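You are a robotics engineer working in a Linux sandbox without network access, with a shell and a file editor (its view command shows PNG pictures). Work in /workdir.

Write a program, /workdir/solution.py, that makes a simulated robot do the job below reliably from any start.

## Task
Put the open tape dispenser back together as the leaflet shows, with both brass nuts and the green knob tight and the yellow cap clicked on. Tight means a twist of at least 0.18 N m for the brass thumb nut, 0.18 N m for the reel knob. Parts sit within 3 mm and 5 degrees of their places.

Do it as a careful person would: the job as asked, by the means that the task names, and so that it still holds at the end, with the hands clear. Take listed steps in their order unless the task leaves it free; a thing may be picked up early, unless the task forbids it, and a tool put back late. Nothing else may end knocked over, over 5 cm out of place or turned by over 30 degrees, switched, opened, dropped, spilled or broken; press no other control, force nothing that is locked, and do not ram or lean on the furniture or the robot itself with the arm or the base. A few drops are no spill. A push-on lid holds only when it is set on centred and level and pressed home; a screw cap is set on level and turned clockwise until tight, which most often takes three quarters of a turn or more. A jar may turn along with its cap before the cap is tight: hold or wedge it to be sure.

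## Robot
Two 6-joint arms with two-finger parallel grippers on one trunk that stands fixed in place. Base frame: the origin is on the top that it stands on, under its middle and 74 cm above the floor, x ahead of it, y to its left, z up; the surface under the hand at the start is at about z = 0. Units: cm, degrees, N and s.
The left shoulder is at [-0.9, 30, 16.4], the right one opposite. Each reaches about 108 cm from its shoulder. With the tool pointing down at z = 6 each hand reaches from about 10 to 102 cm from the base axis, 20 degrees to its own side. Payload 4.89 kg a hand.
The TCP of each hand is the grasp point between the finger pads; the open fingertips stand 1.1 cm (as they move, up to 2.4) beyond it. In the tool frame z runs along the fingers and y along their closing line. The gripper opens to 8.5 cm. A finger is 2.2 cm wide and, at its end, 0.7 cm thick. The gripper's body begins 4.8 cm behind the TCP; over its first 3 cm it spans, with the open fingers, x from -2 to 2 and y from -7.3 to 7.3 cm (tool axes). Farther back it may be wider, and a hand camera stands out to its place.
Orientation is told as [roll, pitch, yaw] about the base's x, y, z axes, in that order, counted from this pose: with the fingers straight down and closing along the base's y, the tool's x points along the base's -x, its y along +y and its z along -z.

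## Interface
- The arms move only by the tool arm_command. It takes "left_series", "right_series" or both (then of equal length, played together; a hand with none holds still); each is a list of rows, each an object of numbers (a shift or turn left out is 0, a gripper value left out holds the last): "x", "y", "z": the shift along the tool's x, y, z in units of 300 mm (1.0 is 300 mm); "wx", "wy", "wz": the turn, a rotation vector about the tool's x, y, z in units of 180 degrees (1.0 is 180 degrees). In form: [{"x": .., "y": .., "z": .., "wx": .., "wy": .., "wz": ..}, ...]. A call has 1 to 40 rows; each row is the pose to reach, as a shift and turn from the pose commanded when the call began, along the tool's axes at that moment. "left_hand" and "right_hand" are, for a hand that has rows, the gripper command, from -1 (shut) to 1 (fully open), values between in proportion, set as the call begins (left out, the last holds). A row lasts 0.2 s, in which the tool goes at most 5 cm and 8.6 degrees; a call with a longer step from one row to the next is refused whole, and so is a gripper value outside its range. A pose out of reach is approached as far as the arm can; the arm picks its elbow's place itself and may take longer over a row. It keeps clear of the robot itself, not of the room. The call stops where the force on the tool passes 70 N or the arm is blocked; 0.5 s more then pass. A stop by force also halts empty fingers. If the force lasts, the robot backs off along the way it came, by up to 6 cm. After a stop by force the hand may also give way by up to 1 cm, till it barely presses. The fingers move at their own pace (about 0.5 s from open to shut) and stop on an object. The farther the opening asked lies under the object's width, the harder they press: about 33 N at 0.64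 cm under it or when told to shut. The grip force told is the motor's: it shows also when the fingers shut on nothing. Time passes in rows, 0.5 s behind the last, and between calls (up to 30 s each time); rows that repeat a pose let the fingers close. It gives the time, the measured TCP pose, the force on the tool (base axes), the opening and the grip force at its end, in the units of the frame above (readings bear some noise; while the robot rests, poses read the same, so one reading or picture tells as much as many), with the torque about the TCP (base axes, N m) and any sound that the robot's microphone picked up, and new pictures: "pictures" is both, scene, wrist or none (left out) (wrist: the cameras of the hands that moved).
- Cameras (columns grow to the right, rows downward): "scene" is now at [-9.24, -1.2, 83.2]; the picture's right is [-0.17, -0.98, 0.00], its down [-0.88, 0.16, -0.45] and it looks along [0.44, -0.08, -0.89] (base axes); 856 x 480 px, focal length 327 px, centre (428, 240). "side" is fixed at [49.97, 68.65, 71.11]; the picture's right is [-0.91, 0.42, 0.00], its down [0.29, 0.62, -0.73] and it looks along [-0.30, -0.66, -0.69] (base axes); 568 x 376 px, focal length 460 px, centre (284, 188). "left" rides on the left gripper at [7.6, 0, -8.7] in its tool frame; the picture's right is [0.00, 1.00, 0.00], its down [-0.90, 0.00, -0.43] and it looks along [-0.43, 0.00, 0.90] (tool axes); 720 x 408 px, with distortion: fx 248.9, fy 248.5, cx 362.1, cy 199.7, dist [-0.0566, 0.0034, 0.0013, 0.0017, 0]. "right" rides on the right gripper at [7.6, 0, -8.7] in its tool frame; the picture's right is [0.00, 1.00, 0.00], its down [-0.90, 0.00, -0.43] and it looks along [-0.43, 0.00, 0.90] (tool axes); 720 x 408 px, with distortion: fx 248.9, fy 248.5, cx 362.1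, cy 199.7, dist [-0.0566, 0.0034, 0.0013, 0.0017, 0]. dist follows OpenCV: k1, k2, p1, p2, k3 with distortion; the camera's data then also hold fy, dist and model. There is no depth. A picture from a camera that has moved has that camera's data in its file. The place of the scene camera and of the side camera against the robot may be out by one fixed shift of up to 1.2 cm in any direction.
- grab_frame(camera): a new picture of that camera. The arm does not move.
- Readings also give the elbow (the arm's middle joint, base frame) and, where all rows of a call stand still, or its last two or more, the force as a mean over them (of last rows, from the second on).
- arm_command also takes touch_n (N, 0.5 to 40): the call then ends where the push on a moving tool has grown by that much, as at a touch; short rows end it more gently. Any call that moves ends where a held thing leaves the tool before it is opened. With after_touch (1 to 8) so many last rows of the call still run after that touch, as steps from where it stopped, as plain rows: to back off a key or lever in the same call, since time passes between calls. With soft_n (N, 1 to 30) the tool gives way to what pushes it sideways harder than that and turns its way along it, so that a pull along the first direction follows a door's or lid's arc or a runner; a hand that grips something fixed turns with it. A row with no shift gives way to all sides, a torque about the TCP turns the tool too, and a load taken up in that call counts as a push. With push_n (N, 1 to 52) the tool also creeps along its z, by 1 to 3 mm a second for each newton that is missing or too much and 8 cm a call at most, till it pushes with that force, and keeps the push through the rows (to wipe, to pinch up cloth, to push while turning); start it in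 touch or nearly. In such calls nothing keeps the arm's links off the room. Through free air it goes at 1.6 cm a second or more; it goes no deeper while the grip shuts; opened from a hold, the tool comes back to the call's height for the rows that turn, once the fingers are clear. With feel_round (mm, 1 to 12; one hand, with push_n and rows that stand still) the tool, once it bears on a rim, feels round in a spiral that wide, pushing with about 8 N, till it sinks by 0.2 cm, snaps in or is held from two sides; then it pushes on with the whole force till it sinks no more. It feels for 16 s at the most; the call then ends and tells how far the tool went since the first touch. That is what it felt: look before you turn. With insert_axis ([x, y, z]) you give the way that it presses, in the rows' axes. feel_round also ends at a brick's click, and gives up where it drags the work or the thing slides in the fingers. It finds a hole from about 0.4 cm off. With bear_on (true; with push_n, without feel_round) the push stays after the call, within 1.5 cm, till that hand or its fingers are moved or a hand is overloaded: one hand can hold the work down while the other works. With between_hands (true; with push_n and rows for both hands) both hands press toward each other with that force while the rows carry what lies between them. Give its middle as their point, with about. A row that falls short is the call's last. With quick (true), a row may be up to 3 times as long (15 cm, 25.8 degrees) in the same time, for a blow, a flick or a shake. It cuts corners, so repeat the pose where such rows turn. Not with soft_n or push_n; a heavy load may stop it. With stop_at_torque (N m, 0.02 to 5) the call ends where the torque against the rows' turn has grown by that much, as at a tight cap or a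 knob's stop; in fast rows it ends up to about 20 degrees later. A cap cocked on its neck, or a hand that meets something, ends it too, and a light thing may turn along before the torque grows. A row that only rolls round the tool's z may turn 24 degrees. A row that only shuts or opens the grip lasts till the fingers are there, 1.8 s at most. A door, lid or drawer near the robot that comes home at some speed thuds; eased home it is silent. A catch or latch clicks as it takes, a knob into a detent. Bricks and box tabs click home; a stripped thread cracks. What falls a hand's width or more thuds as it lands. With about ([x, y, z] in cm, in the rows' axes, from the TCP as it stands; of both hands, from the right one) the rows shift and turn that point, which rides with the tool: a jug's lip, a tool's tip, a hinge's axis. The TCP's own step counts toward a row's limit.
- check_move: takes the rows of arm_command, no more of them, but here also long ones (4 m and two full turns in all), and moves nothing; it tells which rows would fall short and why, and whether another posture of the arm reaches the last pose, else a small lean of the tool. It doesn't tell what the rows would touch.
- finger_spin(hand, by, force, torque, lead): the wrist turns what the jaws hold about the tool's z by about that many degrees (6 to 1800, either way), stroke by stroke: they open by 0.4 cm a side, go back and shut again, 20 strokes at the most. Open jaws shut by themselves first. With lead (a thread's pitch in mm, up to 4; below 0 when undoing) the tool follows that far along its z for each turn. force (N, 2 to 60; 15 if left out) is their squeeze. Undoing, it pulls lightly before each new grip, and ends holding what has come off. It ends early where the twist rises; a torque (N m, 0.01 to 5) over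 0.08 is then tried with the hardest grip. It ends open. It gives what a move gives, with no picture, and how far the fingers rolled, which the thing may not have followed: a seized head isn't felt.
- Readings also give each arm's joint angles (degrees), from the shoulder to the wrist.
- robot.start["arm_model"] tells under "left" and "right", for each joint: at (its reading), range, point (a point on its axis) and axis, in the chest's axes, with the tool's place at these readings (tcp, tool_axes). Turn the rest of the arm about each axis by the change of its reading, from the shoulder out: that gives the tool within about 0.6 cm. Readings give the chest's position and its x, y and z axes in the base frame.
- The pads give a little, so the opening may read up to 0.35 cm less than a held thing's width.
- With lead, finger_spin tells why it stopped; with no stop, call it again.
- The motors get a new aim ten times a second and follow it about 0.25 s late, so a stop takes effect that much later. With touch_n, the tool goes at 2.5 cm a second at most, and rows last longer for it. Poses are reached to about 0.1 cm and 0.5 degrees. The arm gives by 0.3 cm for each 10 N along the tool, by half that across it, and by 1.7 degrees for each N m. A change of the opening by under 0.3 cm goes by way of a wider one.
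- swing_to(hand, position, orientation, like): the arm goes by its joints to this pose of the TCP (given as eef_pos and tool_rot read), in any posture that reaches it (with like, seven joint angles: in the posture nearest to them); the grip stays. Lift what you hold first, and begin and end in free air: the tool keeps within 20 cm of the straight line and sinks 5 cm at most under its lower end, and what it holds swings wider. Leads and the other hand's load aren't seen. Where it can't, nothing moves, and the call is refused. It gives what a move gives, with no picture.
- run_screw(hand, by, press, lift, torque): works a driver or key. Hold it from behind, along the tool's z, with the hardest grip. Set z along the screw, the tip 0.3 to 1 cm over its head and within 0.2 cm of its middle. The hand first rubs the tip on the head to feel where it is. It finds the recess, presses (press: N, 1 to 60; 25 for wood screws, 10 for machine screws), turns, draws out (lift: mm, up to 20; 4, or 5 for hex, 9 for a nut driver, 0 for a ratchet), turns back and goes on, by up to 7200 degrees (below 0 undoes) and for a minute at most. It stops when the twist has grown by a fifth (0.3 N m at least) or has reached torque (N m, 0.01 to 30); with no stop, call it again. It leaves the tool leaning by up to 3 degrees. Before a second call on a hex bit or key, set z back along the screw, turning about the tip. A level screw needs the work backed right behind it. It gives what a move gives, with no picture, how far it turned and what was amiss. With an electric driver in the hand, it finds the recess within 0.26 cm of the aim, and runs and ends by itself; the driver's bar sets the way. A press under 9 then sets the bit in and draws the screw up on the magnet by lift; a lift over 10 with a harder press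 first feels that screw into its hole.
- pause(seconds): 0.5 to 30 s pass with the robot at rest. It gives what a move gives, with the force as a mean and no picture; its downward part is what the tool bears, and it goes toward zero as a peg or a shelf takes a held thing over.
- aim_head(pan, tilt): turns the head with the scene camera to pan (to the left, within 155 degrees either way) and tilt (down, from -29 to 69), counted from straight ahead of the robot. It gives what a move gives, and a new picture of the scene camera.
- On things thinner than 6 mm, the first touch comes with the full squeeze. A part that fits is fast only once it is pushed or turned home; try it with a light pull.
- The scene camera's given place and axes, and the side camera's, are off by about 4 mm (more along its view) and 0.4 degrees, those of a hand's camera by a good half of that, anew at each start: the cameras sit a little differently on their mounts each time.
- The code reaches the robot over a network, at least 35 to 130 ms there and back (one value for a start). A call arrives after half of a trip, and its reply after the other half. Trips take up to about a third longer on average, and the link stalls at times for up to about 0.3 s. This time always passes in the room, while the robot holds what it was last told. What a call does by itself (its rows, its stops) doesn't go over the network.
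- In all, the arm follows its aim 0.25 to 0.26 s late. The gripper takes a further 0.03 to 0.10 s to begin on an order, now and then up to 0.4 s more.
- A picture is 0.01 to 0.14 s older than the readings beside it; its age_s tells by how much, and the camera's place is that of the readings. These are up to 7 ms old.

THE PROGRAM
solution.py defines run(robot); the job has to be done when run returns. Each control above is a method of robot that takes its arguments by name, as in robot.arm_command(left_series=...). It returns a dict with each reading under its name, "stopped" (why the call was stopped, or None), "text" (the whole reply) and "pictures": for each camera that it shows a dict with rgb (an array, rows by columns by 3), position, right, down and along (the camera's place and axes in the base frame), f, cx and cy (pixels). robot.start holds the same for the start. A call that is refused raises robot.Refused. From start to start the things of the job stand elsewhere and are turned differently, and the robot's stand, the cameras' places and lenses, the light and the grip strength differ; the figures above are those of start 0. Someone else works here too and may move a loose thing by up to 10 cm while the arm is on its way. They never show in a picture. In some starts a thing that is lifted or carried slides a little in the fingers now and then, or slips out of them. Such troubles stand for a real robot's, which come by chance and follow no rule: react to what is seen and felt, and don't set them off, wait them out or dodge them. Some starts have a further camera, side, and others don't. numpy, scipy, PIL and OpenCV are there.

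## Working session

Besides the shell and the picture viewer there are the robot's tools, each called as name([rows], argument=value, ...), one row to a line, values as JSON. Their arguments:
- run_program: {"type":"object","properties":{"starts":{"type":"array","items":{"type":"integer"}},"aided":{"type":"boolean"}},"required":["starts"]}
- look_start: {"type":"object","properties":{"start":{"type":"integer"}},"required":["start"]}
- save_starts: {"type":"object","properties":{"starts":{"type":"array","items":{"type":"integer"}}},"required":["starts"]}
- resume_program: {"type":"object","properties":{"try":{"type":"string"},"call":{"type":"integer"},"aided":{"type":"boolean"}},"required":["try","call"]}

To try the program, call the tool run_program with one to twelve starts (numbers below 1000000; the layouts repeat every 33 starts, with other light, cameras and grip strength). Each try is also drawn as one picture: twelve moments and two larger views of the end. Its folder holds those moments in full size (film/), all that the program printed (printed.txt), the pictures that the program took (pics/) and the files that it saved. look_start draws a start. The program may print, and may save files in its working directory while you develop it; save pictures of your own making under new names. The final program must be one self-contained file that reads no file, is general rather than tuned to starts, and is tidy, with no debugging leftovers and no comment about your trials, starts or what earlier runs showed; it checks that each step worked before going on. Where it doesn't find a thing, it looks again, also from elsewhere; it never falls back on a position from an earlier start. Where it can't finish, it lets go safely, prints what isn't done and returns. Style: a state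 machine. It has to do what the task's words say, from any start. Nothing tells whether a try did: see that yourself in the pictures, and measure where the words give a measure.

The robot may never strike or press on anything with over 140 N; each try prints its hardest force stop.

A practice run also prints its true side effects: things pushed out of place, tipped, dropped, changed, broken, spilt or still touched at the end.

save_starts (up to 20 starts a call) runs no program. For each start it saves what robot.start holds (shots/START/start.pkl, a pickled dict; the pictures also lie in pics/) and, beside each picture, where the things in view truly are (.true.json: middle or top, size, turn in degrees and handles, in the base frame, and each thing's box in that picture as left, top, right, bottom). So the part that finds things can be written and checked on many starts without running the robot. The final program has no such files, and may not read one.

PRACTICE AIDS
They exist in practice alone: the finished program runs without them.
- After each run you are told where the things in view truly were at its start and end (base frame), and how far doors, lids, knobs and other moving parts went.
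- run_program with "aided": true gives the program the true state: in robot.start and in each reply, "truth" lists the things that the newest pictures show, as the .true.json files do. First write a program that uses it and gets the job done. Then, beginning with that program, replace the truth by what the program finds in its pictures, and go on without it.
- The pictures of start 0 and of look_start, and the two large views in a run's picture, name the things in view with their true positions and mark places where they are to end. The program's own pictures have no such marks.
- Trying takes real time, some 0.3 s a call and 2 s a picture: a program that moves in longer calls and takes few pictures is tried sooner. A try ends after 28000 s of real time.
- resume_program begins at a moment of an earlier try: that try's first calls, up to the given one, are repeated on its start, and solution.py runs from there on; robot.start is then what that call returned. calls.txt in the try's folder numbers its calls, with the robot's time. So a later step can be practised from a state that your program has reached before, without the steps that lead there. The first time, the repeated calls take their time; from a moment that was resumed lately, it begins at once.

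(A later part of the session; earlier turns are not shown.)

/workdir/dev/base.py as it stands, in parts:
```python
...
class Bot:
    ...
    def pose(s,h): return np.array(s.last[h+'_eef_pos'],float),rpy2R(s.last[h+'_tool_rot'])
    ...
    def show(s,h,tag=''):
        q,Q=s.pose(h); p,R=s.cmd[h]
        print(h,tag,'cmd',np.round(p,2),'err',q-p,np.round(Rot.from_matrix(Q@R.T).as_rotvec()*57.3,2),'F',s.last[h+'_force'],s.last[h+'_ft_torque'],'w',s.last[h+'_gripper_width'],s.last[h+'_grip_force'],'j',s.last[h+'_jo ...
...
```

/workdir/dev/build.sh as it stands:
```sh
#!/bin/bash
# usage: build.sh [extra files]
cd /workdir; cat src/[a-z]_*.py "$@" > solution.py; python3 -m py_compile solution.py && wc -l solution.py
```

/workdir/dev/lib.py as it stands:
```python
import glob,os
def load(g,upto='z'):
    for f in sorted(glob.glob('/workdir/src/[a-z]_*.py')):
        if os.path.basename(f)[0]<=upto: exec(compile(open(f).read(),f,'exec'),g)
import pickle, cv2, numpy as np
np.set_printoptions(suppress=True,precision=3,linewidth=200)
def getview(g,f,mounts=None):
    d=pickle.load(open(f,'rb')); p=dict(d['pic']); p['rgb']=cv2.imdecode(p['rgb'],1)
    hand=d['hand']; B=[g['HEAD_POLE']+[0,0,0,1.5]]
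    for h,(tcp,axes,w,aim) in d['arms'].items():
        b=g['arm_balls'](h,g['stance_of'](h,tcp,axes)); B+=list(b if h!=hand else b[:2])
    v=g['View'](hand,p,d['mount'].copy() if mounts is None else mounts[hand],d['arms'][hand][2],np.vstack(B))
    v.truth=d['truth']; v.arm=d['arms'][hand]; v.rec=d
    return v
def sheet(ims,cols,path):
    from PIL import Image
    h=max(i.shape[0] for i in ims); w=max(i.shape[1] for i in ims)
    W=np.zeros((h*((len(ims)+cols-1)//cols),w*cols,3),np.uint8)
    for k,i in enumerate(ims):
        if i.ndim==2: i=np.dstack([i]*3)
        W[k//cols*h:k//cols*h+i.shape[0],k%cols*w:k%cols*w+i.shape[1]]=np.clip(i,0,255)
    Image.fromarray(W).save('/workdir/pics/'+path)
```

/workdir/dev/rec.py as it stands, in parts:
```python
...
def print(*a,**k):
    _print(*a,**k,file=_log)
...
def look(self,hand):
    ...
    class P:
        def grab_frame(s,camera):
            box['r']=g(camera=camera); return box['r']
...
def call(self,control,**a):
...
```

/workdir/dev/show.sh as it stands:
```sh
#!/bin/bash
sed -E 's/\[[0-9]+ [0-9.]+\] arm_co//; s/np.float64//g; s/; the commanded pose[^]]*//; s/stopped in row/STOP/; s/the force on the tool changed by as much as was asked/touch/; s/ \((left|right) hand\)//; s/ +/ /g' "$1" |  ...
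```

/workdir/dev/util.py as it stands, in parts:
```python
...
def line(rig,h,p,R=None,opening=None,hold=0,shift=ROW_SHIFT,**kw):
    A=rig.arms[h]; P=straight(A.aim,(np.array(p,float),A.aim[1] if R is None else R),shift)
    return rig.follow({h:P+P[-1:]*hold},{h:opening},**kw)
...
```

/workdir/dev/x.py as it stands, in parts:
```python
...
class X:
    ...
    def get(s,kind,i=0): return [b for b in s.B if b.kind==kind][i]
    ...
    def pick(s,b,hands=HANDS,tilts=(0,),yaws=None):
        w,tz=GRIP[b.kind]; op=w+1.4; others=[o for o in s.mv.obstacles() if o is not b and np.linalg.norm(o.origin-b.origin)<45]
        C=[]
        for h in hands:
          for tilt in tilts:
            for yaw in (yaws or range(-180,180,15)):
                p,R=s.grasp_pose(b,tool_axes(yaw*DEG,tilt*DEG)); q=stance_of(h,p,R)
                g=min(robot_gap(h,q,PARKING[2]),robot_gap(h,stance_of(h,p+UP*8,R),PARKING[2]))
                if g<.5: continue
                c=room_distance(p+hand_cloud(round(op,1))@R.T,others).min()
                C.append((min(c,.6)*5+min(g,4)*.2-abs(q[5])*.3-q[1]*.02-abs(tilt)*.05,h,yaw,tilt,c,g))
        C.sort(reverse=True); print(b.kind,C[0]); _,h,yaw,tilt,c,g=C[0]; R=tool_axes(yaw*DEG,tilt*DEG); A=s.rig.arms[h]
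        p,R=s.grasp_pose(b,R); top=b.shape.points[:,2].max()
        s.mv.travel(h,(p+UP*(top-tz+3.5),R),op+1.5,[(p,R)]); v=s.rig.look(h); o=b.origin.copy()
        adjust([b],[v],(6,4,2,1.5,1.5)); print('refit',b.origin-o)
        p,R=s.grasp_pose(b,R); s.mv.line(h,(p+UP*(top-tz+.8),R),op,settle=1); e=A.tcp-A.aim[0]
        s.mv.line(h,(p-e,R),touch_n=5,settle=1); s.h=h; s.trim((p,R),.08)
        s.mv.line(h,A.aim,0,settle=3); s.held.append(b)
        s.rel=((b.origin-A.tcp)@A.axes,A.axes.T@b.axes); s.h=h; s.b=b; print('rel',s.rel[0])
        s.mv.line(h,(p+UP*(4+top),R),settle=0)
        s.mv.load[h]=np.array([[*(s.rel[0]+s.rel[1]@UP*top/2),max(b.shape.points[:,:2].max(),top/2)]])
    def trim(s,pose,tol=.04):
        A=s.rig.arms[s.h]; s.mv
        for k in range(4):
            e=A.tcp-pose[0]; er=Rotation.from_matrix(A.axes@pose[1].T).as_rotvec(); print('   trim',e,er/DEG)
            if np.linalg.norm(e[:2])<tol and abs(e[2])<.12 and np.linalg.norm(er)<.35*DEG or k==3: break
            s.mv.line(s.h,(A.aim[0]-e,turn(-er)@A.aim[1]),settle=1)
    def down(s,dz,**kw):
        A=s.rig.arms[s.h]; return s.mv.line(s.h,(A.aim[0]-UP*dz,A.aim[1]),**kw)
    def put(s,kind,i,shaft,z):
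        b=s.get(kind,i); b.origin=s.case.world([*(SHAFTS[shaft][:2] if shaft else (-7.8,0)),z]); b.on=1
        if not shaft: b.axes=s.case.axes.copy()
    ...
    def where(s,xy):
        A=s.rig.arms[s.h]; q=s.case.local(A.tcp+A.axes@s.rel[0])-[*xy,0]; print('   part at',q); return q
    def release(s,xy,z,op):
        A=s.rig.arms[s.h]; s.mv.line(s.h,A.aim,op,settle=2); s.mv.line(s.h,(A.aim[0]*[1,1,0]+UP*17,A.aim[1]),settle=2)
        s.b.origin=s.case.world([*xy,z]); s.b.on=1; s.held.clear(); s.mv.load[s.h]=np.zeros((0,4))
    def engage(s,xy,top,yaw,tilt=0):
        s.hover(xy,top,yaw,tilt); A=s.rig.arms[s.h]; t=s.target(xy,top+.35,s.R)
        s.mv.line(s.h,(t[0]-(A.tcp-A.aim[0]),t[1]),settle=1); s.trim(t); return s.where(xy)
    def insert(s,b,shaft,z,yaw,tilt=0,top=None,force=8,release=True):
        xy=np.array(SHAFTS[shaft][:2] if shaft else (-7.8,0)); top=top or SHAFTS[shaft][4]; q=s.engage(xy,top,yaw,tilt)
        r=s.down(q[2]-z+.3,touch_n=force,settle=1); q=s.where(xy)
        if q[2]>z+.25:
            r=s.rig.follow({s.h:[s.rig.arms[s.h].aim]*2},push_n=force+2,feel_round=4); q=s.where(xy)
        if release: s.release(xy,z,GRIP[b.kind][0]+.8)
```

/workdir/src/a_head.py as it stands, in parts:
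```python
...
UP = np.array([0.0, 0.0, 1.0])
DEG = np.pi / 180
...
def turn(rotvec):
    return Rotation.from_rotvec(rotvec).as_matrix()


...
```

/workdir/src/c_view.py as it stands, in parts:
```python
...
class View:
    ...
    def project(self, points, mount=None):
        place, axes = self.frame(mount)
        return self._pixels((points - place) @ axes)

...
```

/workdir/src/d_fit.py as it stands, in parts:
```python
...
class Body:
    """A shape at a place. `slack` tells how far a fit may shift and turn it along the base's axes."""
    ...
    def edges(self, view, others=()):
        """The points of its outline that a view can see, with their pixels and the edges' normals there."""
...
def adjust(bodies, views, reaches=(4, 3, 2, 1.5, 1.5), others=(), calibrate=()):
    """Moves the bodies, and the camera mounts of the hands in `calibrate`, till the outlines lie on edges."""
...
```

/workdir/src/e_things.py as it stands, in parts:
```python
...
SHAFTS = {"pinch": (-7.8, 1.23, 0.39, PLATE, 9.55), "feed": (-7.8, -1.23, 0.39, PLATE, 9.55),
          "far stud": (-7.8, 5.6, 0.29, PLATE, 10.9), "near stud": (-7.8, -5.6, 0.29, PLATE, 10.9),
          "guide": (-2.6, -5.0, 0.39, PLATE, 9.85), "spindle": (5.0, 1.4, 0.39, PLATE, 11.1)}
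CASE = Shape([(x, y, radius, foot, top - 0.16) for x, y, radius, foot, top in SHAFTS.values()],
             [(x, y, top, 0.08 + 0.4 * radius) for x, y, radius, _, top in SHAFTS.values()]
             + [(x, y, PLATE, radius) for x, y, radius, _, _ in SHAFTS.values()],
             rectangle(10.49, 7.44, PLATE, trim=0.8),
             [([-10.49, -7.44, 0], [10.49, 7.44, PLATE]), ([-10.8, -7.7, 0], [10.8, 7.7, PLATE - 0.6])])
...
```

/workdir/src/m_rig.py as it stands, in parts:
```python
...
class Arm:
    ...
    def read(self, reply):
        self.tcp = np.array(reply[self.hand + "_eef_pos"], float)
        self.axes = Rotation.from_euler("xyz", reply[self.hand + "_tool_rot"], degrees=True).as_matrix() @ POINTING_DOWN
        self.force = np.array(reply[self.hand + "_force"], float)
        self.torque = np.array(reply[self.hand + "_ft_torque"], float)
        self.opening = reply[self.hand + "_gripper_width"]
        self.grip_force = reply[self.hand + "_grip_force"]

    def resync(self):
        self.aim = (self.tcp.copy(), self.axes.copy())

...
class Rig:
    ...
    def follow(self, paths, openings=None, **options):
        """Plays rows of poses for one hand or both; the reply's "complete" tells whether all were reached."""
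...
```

View /workdir/pics/a.png

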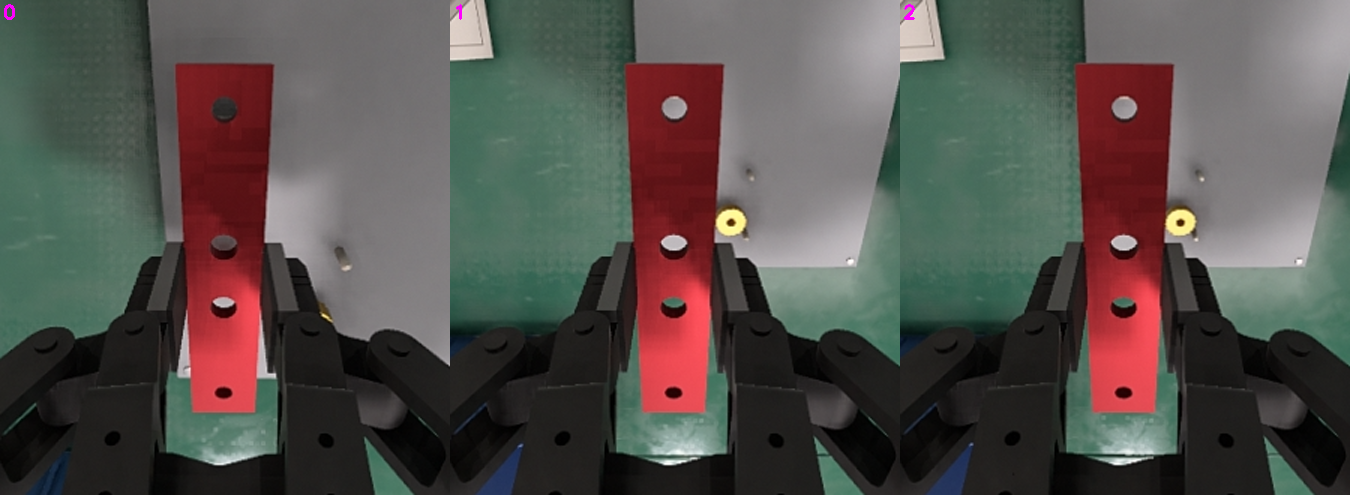

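```bash
cd /workdir && python3 - <<'EOF'
s=open('/workdir/dev/x.py').read()
a=s.index("    def trim("); b=s.index("    def down(")
s=s[:a]+'''    def trim(s,pose,tol=.06):
        A=s.rig.arms[s.h]
        for k in range(3):
            e=A.tcp-pose[0]
            if np.linalg.norm(e[:2])<tol and abs(e[2])<.15 or k==2: break
            s.mv.line(s.h,(A.aim[0]-e,A.aim[1]),settle=1)
    def holding(s,h,b,rel):
        A=s.rig.arms[h]; s.h=h; s.b=b; s.rel=(np.array(rel),A.axes.T@b.axes); s.held.append(b)
'''+s[b:]
s=s.replace("max(b.shape.points[:,:2].max(),top/2)]])","min(2,max(b.shape.points[:,:2].max(),top/2))]])")
open('/workdir/dev/x.py','w').write(s)
s=open('/workdir/dev/show.sh').read()
s=s.replace("s/ +/ /g'","s/ +/ /g; s/\\{.(left|right)_hand.: ([-0-9.]*)\\}/h\\2/; s/ \\{\\}//; s/the (left|right) tool went since the first touch/went/; s/\\[ /[/g'")
open('/workdir/dev/show.sh','w').write(s)
EOF
cat > dev/t9.py <<'EOF'
def run(robot):
    x=X(robot)
    x.put('bush',0,'feed',5); x.put('bush',1,'pinch',5); x.put('feed',0,'feed',5.9); x.put('pinch',0,'pinch',5.9); x.put('sleeve',0,'near stud',5); x.put('sleeve',1,'far stud',5)
    b=x.get('bar'); x.holding('left',b,(-.06,0,2.41)); b.slack=np.array([1,1,0,0,0,.05]); x.insert(b,None,9,90,top=10.9); b.axes=x.case.axes.copy()
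    x.rig.look(x.h)
    b=x.get('nut',0); x.pick(b); xy=np.array(SHAFTS['far stud'][:2]); x.engage(xy,10.9,90)
    x.down(1.5,touch_n=4,settle=1); x.where(xy)
    r=x.rig.follow({x.h:[x.rig.arms[x.h].aim]*2},push_n=6); x.where(xy)
EOF
dev/build.sh dev/rec.py dev/util.py dev/T10.py dev/x.py dev/t9.py; tail -1 runs/013_start10/calls.txt
```

```text
770 solution.py
138 255.7 s grab_frame
```

resume_program(try="013_start10", call=138)

```text
start 10: the program ran to its end; ended at 291 s after 24 calls; force stops 0; side effects: fd nut is still touched; picture: runs/014_start10/film.png
truly, at the start (base frame, cm): open dispenser case middle [34.8, 5.0, 5.6], turned -90.0 degrees; brass bush middle [33.7, 47.3, 0.5], turned -68.0 degrees; pillar sleeve middle [34.5, 31.4, 2.8], turned -116.0 degrees; brass bush middle [49.0, 42.0, 0.5], turned -84.0 degrees; pillar sleeve middle [8.1, 28.3, 2.0], turned 172.0 degrees; ribbed feed roller middle [46.3, -4.7, 1.5], turned -149.0 degrees; rubber pinch roller middle [15.4, -2.1, 1.5], turned 168.0 degrees; bridge bar middle [40.7, 32.0, 2.3], turned 0.0 degrees; guide spool middle [23.9, 15.9, 2.0], turned 116.0 degrees; reel hub middle [37.3, -15.9, 2.3], turned 145.0 degrees; small tape roll middle [46.1, -35.2, 1.0], turned -175.0 degrees; reel flange middle [15.2, -27.9, 0.8], turned -115.0 degrees; brass thumb nut middle [36.2, 39.0, 1.6], turned 107.0 degrees; brass thumb nut middle [46.0, 8.7, 0.8], turned 108.0 degrees; shaft cap middle [20.0, -17.9, 0.7], turned -92.0 degrees; reel knob middle [50.1, -17.0, 0.8], turned -45.0 degrees
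truly, at the end (base frame, cm): open dispenser case middle [34.8, 5.1, 5.6], turned -90.0 degrees; pillar sleeve middle [40.4, 12.8, 7.0], turned -114.0 degrees; pillar sleeve middle [29.2, 12.9, 7.0], turned 112.0 degrees; ribbed feed roller middle [33.6, 12.9, 7.4], turned -164.0 degrees; rubber pinch roller middle [36.0, 12.9, 7.4], turned -133.0 degrees; bridge bar middle [34.7, 12.9, 9.3], turned -91.0 degrees; guide spool middle [23.9, 15.9, 2.0], turned 116.0 degrees; reel hub middle [37.3, -15.9, 2.3], turned 145.0 degrees; small tape roll middle [46.1, -35.2, 1.0], turned -175.0 degrees; reel flange middle [15.2, -27.9, 0.8], turned -115.0 degrees; brass thumb nut middle [40.4, 13.0, 11.6], turned 121.0 degrees; brass thumb nut middle [46.0, 8.7, 0.8], turned 108.0 degrees; shaft cap middle [20.0, -17.9, 0.7], turned -92.0 degrees; reel knob middle [50.1, -17.0, 0.8], turned -45.0 degrees; dispenser leaflet middle [64.2, 5.0, 13.3], turned -90.0 degrees
```

```bash
cd /workdir && dev/show.sh runs/014_start10/log.txt 230; tail -2 runs/014_start10/calls.txt
```

```text
 258.8 l n13 -> [34.85 12.61 15.53] [-0.1, -0.4, 0.3] F[0.3 1.3 -1.1] T[-0.01 0.01 -0.03] w2.60 g35 
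view 0 left
inhand change [-0.131 -0.014 0.001]
case [-0.099 0.266 0. ] -90.86945716095934
 260.2 l n2 -> [34.57 13.05 13.76] [0.0, -0.3, 0.3] F[0.9 0.3 -1.1] T[-0.03 -0.02 0. ] w2.60 g35 
 261.2 l n2 -> [34.45 13.16 13.6 ] [0.0, -0.3, 0.3] F[0.5 -0.2 -0.4] T[0.01 0.04 0.01] w2.60 g34 
 262.5 l n2 -> [34.55 13.08 13.62] [0.0, -0.3, 0.3] F[-0.2 -0.2 -0.4] T[0. 0. 0.02] w2.60 g35 
 part at [-0.002 0.053 11.21 ]
 264.2 l n2 {'touch_n': 8} -> [34.55 13.04 12.24] [-0.3, -1.1, 0.5] F[1.3 -1.4 0.7] T[-0.04 -0.11 0.05] w2.60 g35 ["STOP 1: touch]
 part at [0.049 0.087 9.833]
 269.7 l n2 {'push_n': 10, 'feel_round': 4} -> [34.86 12.87 11.21] [0.4, 7.3, -0.5] F[-0.3 -1. -0.2] T[0.03 0.04 0. ] w2.60 g35 ['went: [0.32, -0.08, -0.97]', 'STOP 2: it sank and bears again, or is held from two sides]
 part at [0.192 0.045 8.794]
 271.1 l n3 h-0.2 -> [34.86 12.87 11.2 ] [0.4, 7.3, -0.5] F[0.8 0.8 0.4] T[-0.03 0.01 0.01] w3.42 g0 
 272.6 l n4 -> [34.89 13.01 16.99] [0.4, 7.3, -0.5] F[-0.5 0.2 0.2] T[0.02 -0.02 -0.02] w3.42 g0 
view 1 left
nut ((1.9427916724840912), 'left', -15, 0, (0.3746726677604524), (8.963203364050056))
 276.0 l n9 h0.28 -> [36.4 39.06 8.24] [-0.2, 0.1, -15.1] F[0.4 0.6 0.4] T[-0.02 0.01 0.01] w5.48 g0 
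view 2 left
refit [-0.022 -0.006 0. ]
 277.3 l n2 h-0.07 -> [36.31 39.04 5.46] [-0.1, 0.1, -15.1] F[0.3 -0.1 0.2] T[0. -0.04 -0.01] w3.98 g0 
 278.9 l n2 {'touch_n': 5} -> [36.11 39.04 3.57] [-0.1, 0.1, -15.1] F[0.8 -0.6 0.1] T[-0.01 -0.03 0.01] w3.98 g0 
 279.9 l n2 -> [36.2 38.95 3.48] [-0.1, 0.1, -15.1] F[-0.4 0.5 0.4] T[-0.02 0.03 0. ] w3.98 g0 
 281.8 l n4 h-1.0 -> [36.19 38.95 3.48] [-0.1, 0.1, -15.1] F[-0.3 0.5 -0.2] T[-0.02 0.01 0.02] w2.59 g35 
rel [0.018 0.044 2.68 ]
 282.8 l n2 -> [36.24 39.02 8.96] [-0.2, 0.1, -15.1] F[-0.1 0.7 0.1] T[0.01 0.01 -0.03] w2.59 g34 
 285.1 l n8 -> [40.38 12.74 16.23] [-0.3, 0.0, -1.1] F[-0.4 -0.8 -1. ] T[0. 0.02 0. ] w2.59 g35 
view 3 left
inhand change [-0.068 -0.03 0. ]
case [0.059 0.044 0. ] -90.68188709880307
 286.4 l n2 -> [40.15 13.38 13.86] [-0.2, -0.1, -1.1] F[0.1 0.5 0.1] T[0.04 -0.01 -0.01] w2.59 g35 
 287.5 l n2 -> [40.38 12.95 13.91] [-0.2, 0.0, -1.1] F[0. -0.3 -0.1] T[0. -0.02 0. ] w2.59 g35 
 288.5 l n2 -> [40.38 12.95 13.92] [-0.2, 0.0, -1.1] F[-0.6 1.2 -1.1] T[-0.01 0.03 0. ] w2.59 g35 
 part at [0.071 0.072 11.24 ]
 289.6 l n2 {'touch_n': 4} -> [40.37 13.07 13.54] [-0.2, 0.0, -1.1] F[-0.1 -0.1 0.8] T[-0.01 0.02 0. ] w2.59 g35 ["STOP 1: touch]
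 part at [-0.048 0.06 10.86 ]
 290.6 l n2 {'push_n': 6} -> [40.37 13.07 13.53] [-0.2, -0.1, -1.1] F[-0.4 1.1 5.6] T[0.01 0.03 0.01] w2.59 g34 
 part at [-0.048 0.065 10.85 ]
161 289.6 s arm_command
162 290.6 s arm_command
```

```bash
cd /workdir && cat > dev/t9.py <<'EOF'
def tr(robot,h,word):
    r=robot.grab_frame(camera=h)
    print('   truth',[(t['centre'],t['yaw'],t['tilt'],{k:v for k,v in t.items() if k not in('name','centre','yaw','tilt','size','box','foot_top_z')}) for t in r['truth'] if word in t['name'] and t['centre'][2]>6])
def run(robot):
    x=X(robot); rig=x.rig; x.h='left'; A=rig.arms['left']
    r=rig.call('finger_spin',hand='left',by=360,force=15,lead=1.0); print(r['text'][-300:]); tr(robot,'left','nut')
    r=rig.call('finger_spin',hand='left',by=720,force=15,lead=1.0,torque=.3); tr(robot,'left','nut')
    rig.look('left')
    x.h='right'; A=rig.arms['right']
    for name,steps,kw in [('1row',[1],{}),('8rows',np.arange(1,9)/8,{}),('ease',[.88,1],{}),('touch',[1],dict(touch_n=8))]:
        E=[]
        for k in range(12):
            p,R=A.aim; d=UP*2.4*(1 if k%2 else -1); P=[(p+d*s,R) for s in steps]
            rig.follow({'right':P+P[-1:]},**kw); E.append(A.tcp-A.aim[0])
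        print('ERR',name,np.mean(E,0),np.std(E,0),np.std(np.diff(E,axis=0),0))
EOF
dev/build.sh dev/rec.py dev/util.py dev/T10.py dev/x.py dev/t9.py
```

```text
777 solution.py
```

resume_program(try="014_start10", call=162, aided=true)

```text
start 10: the program ran to its end; ended at 444 s after 53 calls; force stops 0; side effects: none; picture: runs/015_start10/film.png
truly, at the start (base frame, cm): open dispenser case middle [34.8, 5.0, 5.6], turned -90.0 degrees; brass bush middle [33.7, 47.3, 0.5], turned -68.0 degrees; pillar sleeve middle [34.5, 31.4, 2.8], turned -116.0 degrees; brass bush middle [49.0, 42.0, 0.5], turned -84.0 degrees; pillar sleeve middle [8.1, 28.3, 2.0], turned 172.0 degrees; ribbed feed roller middle [46.3, -4.7, 1.5], turned -149.0 degrees; rubber pinch roller middle [15.4, -2.1, 1.5], turned 168.0 degrees; bridge bar middle [40.7, 32.0, 2.3], turned 0.0 degrees; guide spool middle [23.9, 15.9, 2.0], turned 116.0 degrees; reel hub middle [37.3, -15.9, 2.3], turned 145.0 degrees; small tape roll middle [46.1, -35.2, 1.0], turned -175.0 degrees; reel flange middle [15.2, -27.9, 0.8], turned -115.0 degrees; brass thumb nut middle [36.2, 39.0, 1.6], turned 107.0 degrees; brass thumb nut middle [46.0, 8.7, 0.8], turned 108.0 degrees; shaft cap middle [20.0, -17.9, 0.7], turned -92.0 degrees; reel knob middle [50.1, -17.0, 0.8], turned -45.0 degrees
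truly, at the end (base frame, cm): open dispenser case middle [34.8, 5.1, 5.6], turned -90.0 degrees; pillar sleeve middle [40.4, 12.9, 7.0], turned -114.0 degrees; pillar sleeve middle [29.2, 12.9, 7.0], turned 112.0 degrees; ribbed feed roller middle [33.6, 12.9, 7.4], turned -164.0 degrees; rubber pinch roller middle [36.0, 12.9, 7.4], turned -133.0 degrees; bridge bar middle [34.8, 12.9, 9.3], turned -91.0 degrees; guide spool middle [23.9, 15.9, 2.0], turned 116.0 degrees; reel hub middle [37.3, -15.9, 2.3], turned 145.0 degrees; small tape roll middle [46.1, -35.2, 1.0], turned -175.0 degrees; reel flange middle [15.2, -27.9, 0.8], turned -115.0 degrees; brass thumb nut middle [40.4, 12.9, 10.7], turned 121.0 degrees; brass thumb nut middle [46.0, 8.7, 0.8], turned 108.0 degrees; shaft cap middle [20.0, -17.9, 0.7], turned -92.0 degrees; reel knob middle [50.1, -17.0, 0.8], turned -45.0 degrees; dispenser leaflet middle [64.2, 5.0, 13.3], turned -90.0 degrees
```

```bash
cd /workdir && dev/show.sh runs/015_start10/log.txt 400 | grep -v " r n[0-9]"; dev/show.sh runs/015_start10/log.txt 60 | grep " r n9"; sed -n 160,170p runs/015_start10/calls.txt
```

```text
 317.5 finger_spin l n0 {'hand': 'left', 'by': 360, 'force': 15, 'lead': 1.0} -> [40.46 12.88 12.65] [-0.3, 0.1, -1.0] F[-0.1 -0.5 -0.3] T[0. -0.02 0.02] w3.83 g0 ['fingers rolled: 360.0', 'strokes: 4']
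_gripper_width: 2.36
right_grip_force: 0.0
right_joint angles: [-49.7, -6.5, 0.0, 102.7, 96.1, 90.0, 0.2]
right_elbow: [3.47, -37.8, 58.95]
chest position: [0.01, 0.01, 16.4]
chest axes: [[1.0, 0.0, 0.0], [0.0, 1.0, 0.0], [0.0, 0.0, 1.0]]
head pan, tilt: [-0.1, 62.9]
fingers rolled: 360.0
strokes: 4
 truth [([40.4, 12.9, 10.9], 121.0, 0,)]
 365.8 finger_spin l n0 {'hand': 'left', 'by': 720, 'force': 15, 'lead': 1.0, 'torque': 0.3} -> [40.4 12.92 12.41] [-1.0, -0.3, -1.4] F[1.1 -0.8 0.9] T[-0.02 0. 0.02] w3.83 g0 ['fingers rolled: 720.0', 'strokes: 6']
 truth [([40.4, 12.9, 10.7], 121.0, 0,)]
view 0 left
ERR 1row [-0.085 -0.096 0.082] [0.062 0.095 0.066] [0.074 0.086 0.087]
ERR 8rows [-0.083 -0.101 0.037] [0.06 0.054 0.063] [0.078 0.088 0.097]
ERR ease [-0.042 -0.043 0.007] [0.049 0.055 0.066] [0.07 0.093 0.093]
ERR touch [-0.166 0.015 0.067] [0.049 0.117 0.056] [0.067 0.109 0.082]
 381.8 r n9 -> [44.65 -67.1 27.8 ] [0.0, 0.1, -49.9] F[-0.4 
 384.2 r n9 -> [44.64 -67.07 30.27] [0.0, 0.1, -49.9] F[0.6 
 386.6 r n9 -> [44.63 -67.11 27.81] [0.0, 0.1, -49.9] F[0.4 
 389.0 r n9 -> [44.63 -66.92 30.35] [0.0, 0.1, -49.9] F[0.1 
 391.4 r n9 -> [44.66 -67.09 27.7 ] [0.0, 0.1, -49.9] F[0.2 
 393.9 r n9 -> [44.69 -67.06 30.12] [0.0, 0.1, -49.9] F[-0.1
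 396.3 r n9 -> [44.54 -67.13 27.8 ] [0.0, 0.1, -49.9] F[0.6 
 398.7 r n9 -> [44.49 -67.07 30.21] [0.0, 0.1, -49.9] F[0.6 
 401.1 r n9 -> [44.67 -67.01 27.82] [0.0, 0.1, -49.9] F[0.8 
 403.6 r n9 -> [44.66 -67.01 30.22] [0.0, 0.1, -49.9] F[-0.5
 406.0 r n9 -> [44.72 -67.08 27.83] [0.0, 0.1, -49.9] F[-0.2
 408.4 r n9 -> [44.66 -67.08 30.15] [0.0, 0.1, -49.9] F[-0.4
160 288.4 s arm_command
161 289.5 s arm_command
162 290.6 s arm_command
163 317.5 s finger_spin
164 317.6 s grab_frame
165 365.8 s finger_spin
166 365.9 s grab_frame
167 366.1 s grab_frame
168 368.1 s arm_command
169 369.1 s arm_command
170 370.1 s arm_command
```

```bash
cd /workdir && cat > dev/t9.py <<'EOF'
def tr(robot,h,word):
    r=robot.grab_frame(camera=h)
    print('   truth',[(t['centre'],t['yaw'],t['tilt'],{k:v for k,v in t.items() if k not in('name','centre','yaw','tilt','size','box','foot_top_z')}) for t in r['truth'] if word in t['name'] and t['centre'][2]>6])
def run(robot):
    x=X(robot); rig=x.rig; x.h='left'; A=rig.arms['left']
    x.put('bush',0,'feed',5); x.put('bush',1,'pinch',5); x.put('feed',0,'feed',5.9); x.put('pinch',0,'pinch',5.9); x.put('sleeve',0,'near stud',5); x.put('sleeve',1,'far stud',5); x.put('bar',0,None,9); x.put('nut',0,'far stud',9.6)
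    r=rig.call('finger_spin',hand='left',by=1800,force=15,lead=1.0,torque=.3); tr(robot,'left','nut'); A.resync()
    x.down(-4); adjust([x.case],[rig.look('left')],others=[b for b in x.B if getattr(b,'on',0)])
    b=x.get('nut',1); x.pick(b,['left']); xy=np.array(SHAFTS['near stud'][:2]); x.engage(xy,10.9,90)
    x.down(1.5,touch_n=4,settle=1); x.where(xy)
    r=x.rig.follow({x.h:[x.rig.arms[x.h].aim]*2},push_n=8,feel_round=3); x.where(xy)
EOF
dev/build.sh dev/rec.py dev/util.py dev/T10.py dev/x.py dev/t9.py
```

```text
773 solution.py
```

resume_program(try="015_start10", call=167, aided=true)

```text
start 10: the program ran to its end; ended at 453 s after 17 calls; force stops 0; side effects: fd nut is still touched; picture: runs/016_start10/film.png
truly, at the start (base frame, cm): open dispenser case middle [34.8, 5.0, 5.6], turned -90.0 degrees; brass bush middle [33.7, 47.3, 0.5], turned -68.0 degrees; pillar sleeve middle [34.5, 31.4, 2.8], turned -116.0 degrees; brass bush middle [49.0, 42.0, 0.5], turned -84.0 degrees; pillar sleeve middle [8.1, 28.3, 2.0], turned 172.0 degrees; ribbed feed roller middle [46.3, -4.7, 1.5], turned -149.0 degrees; rubber pinch roller middle [15.4, -2.1, 1.5], turned 168.0 degrees; bridge bar middle [40.7, 32.0, 2.3], turned 0.0 degrees; guide spool middle [23.9, 15.9, 2.0], turned 116.0 degrees; reel hub middle [37.3, -15.9, 2.3], turned 145.0 degrees; small tape roll middle [46.1, -35.2, 1.0], turned -175.0 degrees; reel flange middle [15.2, -27.9, 0.8], turned -115.0 degrees; brass thumb nut middle [36.2, 39.0, 1.6], turned 107.0 degrees; brass thumb nut middle [46.0, 8.7, 0.8], turned 108.0 degrees; shaft cap middle [20.0, -17.9, 0.7], turned -92.0 degrees; reel knob middle [50.1, -17.0, 0.8], turned -45.0 degrees
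truly, at the end (base frame, cm): open dispenser case middle [34.8, 5.2, 5.6], turned -90.0 degrees; pillar sleeve middle [29.2, 12.9, 7.0], turned 112.0 degrees; bridge bar middle [34.7, 13.0, 9.3], turned -90.0 degrees; guide spool middle [23.9, 15.9, 2.0], turned 116.0 degrees; reel hub middle [37.3, -15.9, 2.3], turned 145.0 degrees; small tape roll middle [46.1, -35.2, 1.0], turned -175.0 degrees; reel flange middle [15.2, -27.9, 0.8], turned -115.0 degrees; brass thumb nut middle [40.4, 13.0, 10.4], turned 130.0 degrees; brass thumb nut middle [29.2, 13.0, 10.9], turned 107.0 degrees; shaft cap middle [20.0, -17.9, 0.7], turned -92.0 degrees; reel knob middle [50.1, -17.0, 0.8], turned -45.0 degrees; dispenser leaflet middle [64.2, 5.0, 13.3], turned -90.0 degrees
```

```bash
cd /workdir && dev/show.sh runs/016_start10/log.txt 400 | grep -v "^ [0-9.]* l n[12] ->"; tail -2 runs/016_start10/calls.txt
```

```text
 427.6 finger_spin l n0 {'hand': 'left', 'by': 1800, 'force': 15, 'lead': 1.0, 'torque': 0.3} -> [40.34 13.01 12.08] [1.2, 0.0, -171.7] F[0.3 1.3 -0.6] T[-0.01 0.01 -0.03] w3.83 g0 ['fingers rolled: 1070.0', 'strokes: 7']
 truth [([40.4, 13.0, 10.4], 130.0, 0,)]
view 0 left
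nut ((2.5375745730906942), 'left', 0, 0, (0.5748287590894772), (14.963684415753088))
 435.8 l n27 h0.28 -> [46.02 8.64 7.39] [0.2, 0.3, 0.1] F[-0.1 0.7 -0.2] T[-0.02 0.03 -0.02] w5.44 g0 
view 1 left
refit [-0.021 0.01 0. ]
 437.1 l n2 h-0.07 -> [45.93 8.8 4.86] [0.2, 0.3, 0.1] F[0.4 0.7 -0.6] T[-0.02 -0.01 -0.01] w3.94 g0 
 438.8 l n2 {'touch_n': 5} -> [46.02 8.71 2.48] [0.2, 0.3, 0.1] F[-1.1 -0.8 -0.7] T[0. 0. -0.02] w3.94 g0 
 441.5 l n4 h-1.0 -> [45.96 8.7 2.69] [0.2, 0.3, 0.1] F[0. -0.4 -0.1] T[0.04 -0.02 0.04] w2.51 g35 
rel [-0.033 0. 2.69 ]
 445.1 l n9 -> [28.96 12.72 16.15] [0.2, 0.3, 0.1] F[0.5 0.3 -1.3] T[0. 0.01 0. ] w2.51 g35 
view 2 left
inhand change [-0.05 -0.001 -0. ]
case [0.011 -0.118 0. ] -90.39395969390124
 part at [-0.002 0.023 11.16 ]
 448.8 l n2 {'touch_n': 4} -> [29.08 12.97 12.82] [0.2, 0.3, 0.1] F[0. 0.6 -0.2] T[0.06 0.01 -0.02] w2.51 g35 ["STOP 2: touch]
 part at [-0.022 -0.017 10.13 ]
 453.4 l n2 {'push_n': 8, 'feel_round': 3} -> [29.09 12.96 12.79] [0.3, 0.5, 0.1] F[-1.1 -0.1 -0.5] T[0.02 -0.05 -0.02] w2.51 g35 ['went: [0.01, 0.0, -0.03]', 'STOP 2: it sank and bears again, or is held from two sides]
 part at [-0.016 -0.017 10.1 ]
183 448.8 s arm_command
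184 453.4 s arm_command
```

```bash
cd /workdir && cat > dev/t9.py <<'EOF'
def run(robot):
    x=X(robot); rig=x.rig; x.h='left'; A=rig.arms['left']; x.case.origin[1]+=.15
    x.put('bush',0,'feed',5); x.put('bush',1,'pinch',5); x.put('feed',0,'feed',5.9); x.put('pinch',0,'pinch',5.9); x.put('sleeve',0,'near stud',5); x.put('sleeve',1,'far stud',5); x.put('bar',0,None,9); x.put('nut',0,'far stud',9.6); x.put('nut',1,'near stud',9.6)
    for k in range(3):
        r=rig.call('finger_spin',hand='left',by=1800,force=15,lead=1.0,torque=.3); A.resync()
        print({k:v for k,v in r.items() if k not in('text','pictures','truth') and not k.startswith(('right','chest'))}); 
        if r['fingers rolled']<1795: break
    x.mv.line('left',A.aim,0,settle=3)
    for k in range(3):
        p,R=A.aim; r=rig.follow({'left':[(p,R@turn(UP*a*DEG)) for a in (1,2,3,3,3)]},stop_at_torque=.3)
    x.mv.line('left',A.aim,3.6,settle=2); x.down(-4)
    b=x.get('spool'); x.pick(b); x.insert(b,'guide',5,0)
    b=x.get('cap'); x.pick(b); xy=np.array(SHAFTS['guide'][:2]); x.engage(xy,9.85,90); A=rig.arms[x.h]
    x.down(1.6,touch_n=4,settle=1); x.where(xy)
    for f in (8,16,24,32):
        r=rig.follow({x.h:[A.aim]*5},push_n=f); x.where(xy)
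    rig.look(x.h); x.release(xy,8.95,2.4); rig.look(x.h)
EOF
dev/build.sh dev/rec.py dev/util.py dev/T10.py dev/x.py dev/t9.py
```

```text
779 solution.py
```

resume_program(try="016_start10", call=184)

```text
start 10: the program ran to its end; ended at 578 s after 41 calls; force stops 0; side effects: none; picture: runs/017_start10/film.png
truly, at the start (base frame, cm): open dispenser case middle [34.8, 5.0, 5.6], turned -90.0 degrees; brass bush middle [33.7, 47.3, 0.5], turned -68.0 degrees; pillar sleeve middle [34.5, 31.4, 2.8], turned -116.0 degrees; brass bush middle [49.0, 42.0, 0.5], turned -84.0 degrees; pillar sleeve middle [8.1, 28.3, 2.0], turned 172.0 degrees; ribbed feed roller middle [46.3, -4.7, 1.5], turned -149.0 degrees; rubber pinch roller middle [15.4, -2.1, 1.5], turned 168.0 degrees; bridge bar middle [40.7, 32.0, 2.3], turned 0.0 degrees; guide spool middle [23.9, 15.9, 2.0], turned 116.0 degrees; reel hub middle [37.3, -15.9, 2.3], turned 145.0 degrees; small tape roll middle [46.1, -35.2, 1.0], turned -175.0 degrees; reel flange middle [15.2, -27.9, 0.8], turned -115.0 degrees; brass thumb nut middle [36.2, 39.0, 1.6], turned 107.0 degrees; brass thumb nut middle [46.0, 8.7, 0.8], turned 108.0 degrees; shaft cap middle [20.0, -17.9, 0.7], turned -92.0 degrees; reel knob middle [50.1, -17.0, 0.8], turned -45.0 degrees
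truly, at the end (base frame, cm): open dispenser case middle [34.7, 5.2, 5.6], turned -90.0 degrees; pillar sleeve middle [29.1, 13.0, 7.0], turned 112.0 degrees; ribbed feed roller middle [33.5, 13.0, 7.4], turned -164.0 degrees; bridge bar middle [34.6, 13.1, 9.3], turned -90.0 degrees; guide spool middle [29.7, 7.8, 7.0], turned 85.0 degrees; reel hub middle [37.3, -15.9, 2.3], turned 145.0 degrees; small tape roll middle [46.1, -35.2, 1.0], turned -175.0 degrees; reel flange middle [15.2, -27.9, 0.8], turned -115.0 degrees; brass thumb nut middle [29.1, 13.0, 10.6], turned 96.0 degrees; shaft cap middle [29.7, 7.8, 9.8], turned -25.0 degrees; reel knob middle [50.1, -17.0, 0.8], turned -45.0 degrees; dispenser leaflet middle [64.2, 5.0, 13.3], turned -90.0 degrees
```

```bash
cd /workdir && dev/show.sh runs/017_start10/log.txt 700 | grep -v "^ [0-9.]* [lr] n[12] ->"; tail -2 runs/017_start10/calls.txt
```

```text
 513.5 finger_spin l n0 {'hand': 'left', 'by': 1800, 'force': 15, 'lead': 1.0, 'torque': 0.3} -> [29.11 13.03 13.23] [0.3, 0.4, 179.9] F[0.3 1.3 -0.6] T[-0.01 0.01 -0.03] w3.83 g0 ['fingers rolled: 1080.0', 'strokes: 7']
{'stopped': None, 'time': 513.5, 'left_eef_pos': [29.11, 13.03, 13.23], 'left_tool_rot': [0.3, 0.4, 179.9], 'left_force': [0.3, 1.3, -0.6], 'left_mean force': [0.03, -0.1, 0.14], 'left_ft_torque': [-0.01, 0.01, -0.03], 'left_gripper_width': 3.83, 'left_grip_force': 0.1, 'left_joint angles': [30.2, -12.3, 0.0, 133.9, 122.1, 89.9, -149.9], 'left_elbow': [-2.27, 45.97, 57.73], 'head pan, tilt': [-0.1, 62.9], 'fingers rolled': 1080.0, 'strokes': 7}
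 515.2 l n4 h-1.0 -> [29.1 13.04 13.24] [0.3, 0.3, 179.9] F[-0.9 0.7 0.4] T[0.07 -0.02 0.04] w2.53 g34 
 516.8 l n5 {'stop_at_torque': 0.3} -> [29.1 13.04 13.24] [0.2, 0.3, 177.0] F[-1. 0.4 -0.4] T[0.01 0.01 0.06] w2.53 g35 
 518.4 l n5 {'stop_at_torque': 0.3} -> [29.1 13.04 13.24] [0.2, 0.3, 173.9] F[0.4 0.4 0.4] T[0.01 0.01 0.03] w2.53 g35 
 520.0 l n5 {'stop_at_torque': 0.3} -> [29.1 13.04 13.24] [0.2, 0.3, 170.9] F[-1.3 0. 2.8] T[0.02 0.02 0.01] w2.53 g35 
 521.5 l n3 h-0.15 -> [29.1 13.04 13.11] [0.2, 0.3, 170.9] F[-0.8 -0.7 0. ] T[-0.04 -0.02 -0.02] w3.64 g0 
spool ((-1.1754294445987794), 'left', -60, 0, (-0.24952603803418394), (9.675525734192224))
 528.1 l n20 h0.29 -> [23.87 16.17 9.91] [0.0, 0.0, -60.1] F[0.2 0.4 -0.7] T[-0.02 0.02 -0.01] w5.53 g0 
view 0 left
refit [-0.043 0.056 0. ]
 529.5 l n2 h-0.06 -> [23.84 16.19 7.13] [0.0, 0.1, -60.2] F[0.5 0.3 -0.8] T[-0.02 0.01 0.01] w4.04 g0 
 532.1 l n2 {'touch_n': 5} -> [23.9 16. 2.55] [0.0, 0.1, -60.1] F[0.2 -0.6 0. ] T[0. 0.03 0.01] w4.00 g0 
 534.8 l n4 h-1.0 -> [23.86 15.91 2.75] [0.0, 0.0, -60.1] F[0.7 0.4 0.7] T[0.03 0.02 -0.02] w2.62 g35 
rel [0.041 0.02 2.75 ]
 538.8 l n9 -> [29.71 7.65 14.86] [-0.1, 0.2, -90.2] F[0.7 -0.1 -0.2] T[0.02 -0.03 -0.03] w2.62 g35 
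view 1 left
inhand change [0.044 -0.052 0. ]
case [-0.245 0.036 0. ] -90.32391142775467
 part at [-0.028 -0.052 10.31 ]
 541.3 l n3 {'touch_n': 8} -> [29.54 7.71 12.64] [-0.1, 0.2, -90.2] F[0.8 0. 1. ] T[0.03 0. 0. ] w2.62 g35 ["STOP 1: touch]
 part at [-0.018 -0.052 9.89 ]
 547.2 l n2 {'push_n': 10, 'feel_round': 4} -> [29.7 7.83 7.75] [-0.2, -0.1, -90.2] F[-0.5 0.4 0. ] T[-0.01 0.01 -0.01] w2.62 g35 ['went: [0.15, 0.12, -4.89]', 'STOP 2: it sank and bears again, or is held from two sides]
 part at [-0.125 0.103 5. ]
 548.6 l n3 h-0.2 -> [29.71 7.83 7.74] [-0.2, -0.1, -90.2] F[0.7 0.1 -0.1] T[0.02 0.02 0. ] w3.36 g0 
 550.1 l n4 -> [29.78 7.83 16.98] [-0.1, -0.1, -90.2] F[-0.4 0.2 0.6] T[0.03 0.02 0. ] w3.36 g0 
cap ((2.576465595760323), 'left', -60, 0, (4.023527729601002), (12.515544857069845))
 552.8 r n7 -> [19.36 -85.86 30.49] [0.1, 0.3, -90.0] F[-0.4 -0.5 0.3] T[0. 0. 0.01] w2.36 g0 
 555.2 l n9 h0.06 -> [20. -18.31 7.49] [0.0, -0.1, -60.3] F[-0.5 -0.2 0.6] T[-0.03 0.03 -0.03] w4.46 g0 
view 2 left
refit [-0.073 -0.013 0. ]
 556.5 l n2 h-0.29 -> [19.97 -17.96 4.66] [0.0, -0.2, -59.8] F[-1. -0.5 0.5] T[0.01 0.01 0.01] w2.95 g0 
 558.0 l n2 {'touch_n': 5} -> [19.91 -17.87 2.71] [0.0, -0.2, -59.8] F[0. 0.1 0. ] T[-0.01 0. 0. ] w2.95 g0 
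 559.6 l n4 h-1.0 -> [19.91 -17.88 2.73] [0.0, -0.2, -59.8] F[-0.9 0.3 1. ] T[0.01 -0.02 0.03] w1.61 g35 
rel [-0.028 -0.002 2.73 ]
 563.3 l n10 -> [29.43 7.92 14.96] [-0.2, -0.2, -0.5] F[-0.5 0.1 0.2] T[0. -0.01 0.02] w1.61 g35 
view 3 left
inhand change [-0.02 0.018 0. ]
case [0.149 0.078 0. ] -90.29246429677315
 part at [0.047 0.018 10.19 ]
 567.2 l n2 {'touch_n': 4} -> [29.62 7.83 11.71] [0.1, -0.1, -0.5] F[-0.1 2.2 -0.5] T[-0.01 -0.03 0. ] w1.61 g35 ['heard: snap', "STOP 2: touch]
 part at [0.013 -0.032 8.98 ]
 568.8 l n5 {'push_n': 8} -> [29.62 7.83 11.71] [0.1, -0.1, -0.5] F[-3. 3.9 8.6] T[0.07 0.01 -0.02] w1.61 g35 
 part at [0.013 -0.032 8.98 ]
 570.4 l n5 {'push_n': 16} -> [29.62 7.83 11.71] [0.2, -0.1, -0.5] F[-3.9 3.6 17. ] T[0.12 0.08 -0.03] w1.61 g35 
 part at [0.008 -0.032 8.98 ]
 572.0 l n5 {'push_n': 24} -> [29.63 7.83 11.67] [0.1, -0.2, -0.5] F[-4.4 4.6 23.1] T[0.11 0.08 -0.06] w1.61 g35 
 part at [0.013 -0.018 8.94 ]
 573.6 l n5 {'push_n': 32} -> [29.73 7.82 11.31] [0.0, -0.2, -0.6] F[-6.5 7.3 29.1] T[0.14 0.14 -0.05] w1.61 g35 
 part at [0.027 0.083 8.58 ]
view 4 left
 576.2 l n3 h-0.44 -> [29.73 7.78 11.43] [0.1, -0.1, -0.5] F[0.3 0.4 0.5] T[0.04 -0.01 0.02] w2.43 g0 ['heard: pop']
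 577.7 l n4 -> [29.63 7.81 15.87] [0.1, -0.1, -0.5] F[-0.5 -0.4 -0.3] T[-0.01 0.03 -0.01] w2.43 g0 
view 5 left
224 577.7 s arm_command
225 577.8 s grab_frame
```

```bash
cd /workdir && cat >> dev/lib.py <<'EOF'
def overlay(v,bodies,ctr=None,w=300,h=220,z=2.6,others=(),col=(255,0,0)):
    c=np.array([360,200]) if ctr is None else v.project(np.array(ctr,float)); x0=int(np.clip(c[0]-w/2,0,720-w)); y0=int(np.clip(c[1]-h/2,0,408-h))
    im=cv2.resize(v.rgb[y0:y0+h,x0:x0+w],None,fx=z,fy=z,interpolation=cv2.INTER_CUBIC)
    for b in bodies:
        for p in (b.edges(v,others)[1]-[x0,y0]+.5)*z-.5: cv2.circle(im,tuple(int(k) for k in np.rint(p)),1,col,-1)
    return im
EOF
cat > dev/g9.py <<'EOF'
import sys,glob,time,pickle,re; sys.path[:0]=['/workdir/dev','/workdir']
import lib; lib.load(globals(),'n')
ims=[]
for f,c in [('014_start10/v000',(34.8,5.07)),('017_start10/v001',(34.7,5.2)),('017_start10/v003',(34.7,5.2)),('017_start10/v005',(34.7,5.2))]:
    v=lib.getview(globals(),'runs/%s.pkl'%f); b=Body(CASE,[*c,0],turn(-90.3*DEG*UP),(1,1,0,0,0,.05)); adjust([b],[v]); print(b.origin)
    ims.append(lib.overlay(v,[b],w=400,h=300,z=2))
lib.sheet(ims,2,'a.png')
EOF
python3 dev/g9.py
```

```text
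[34.678  5.226  0.   ]
[34.627  5.184  0.   ]
[34.694  5.235  0.   ]
[34.696  5.299  0.   ]
```

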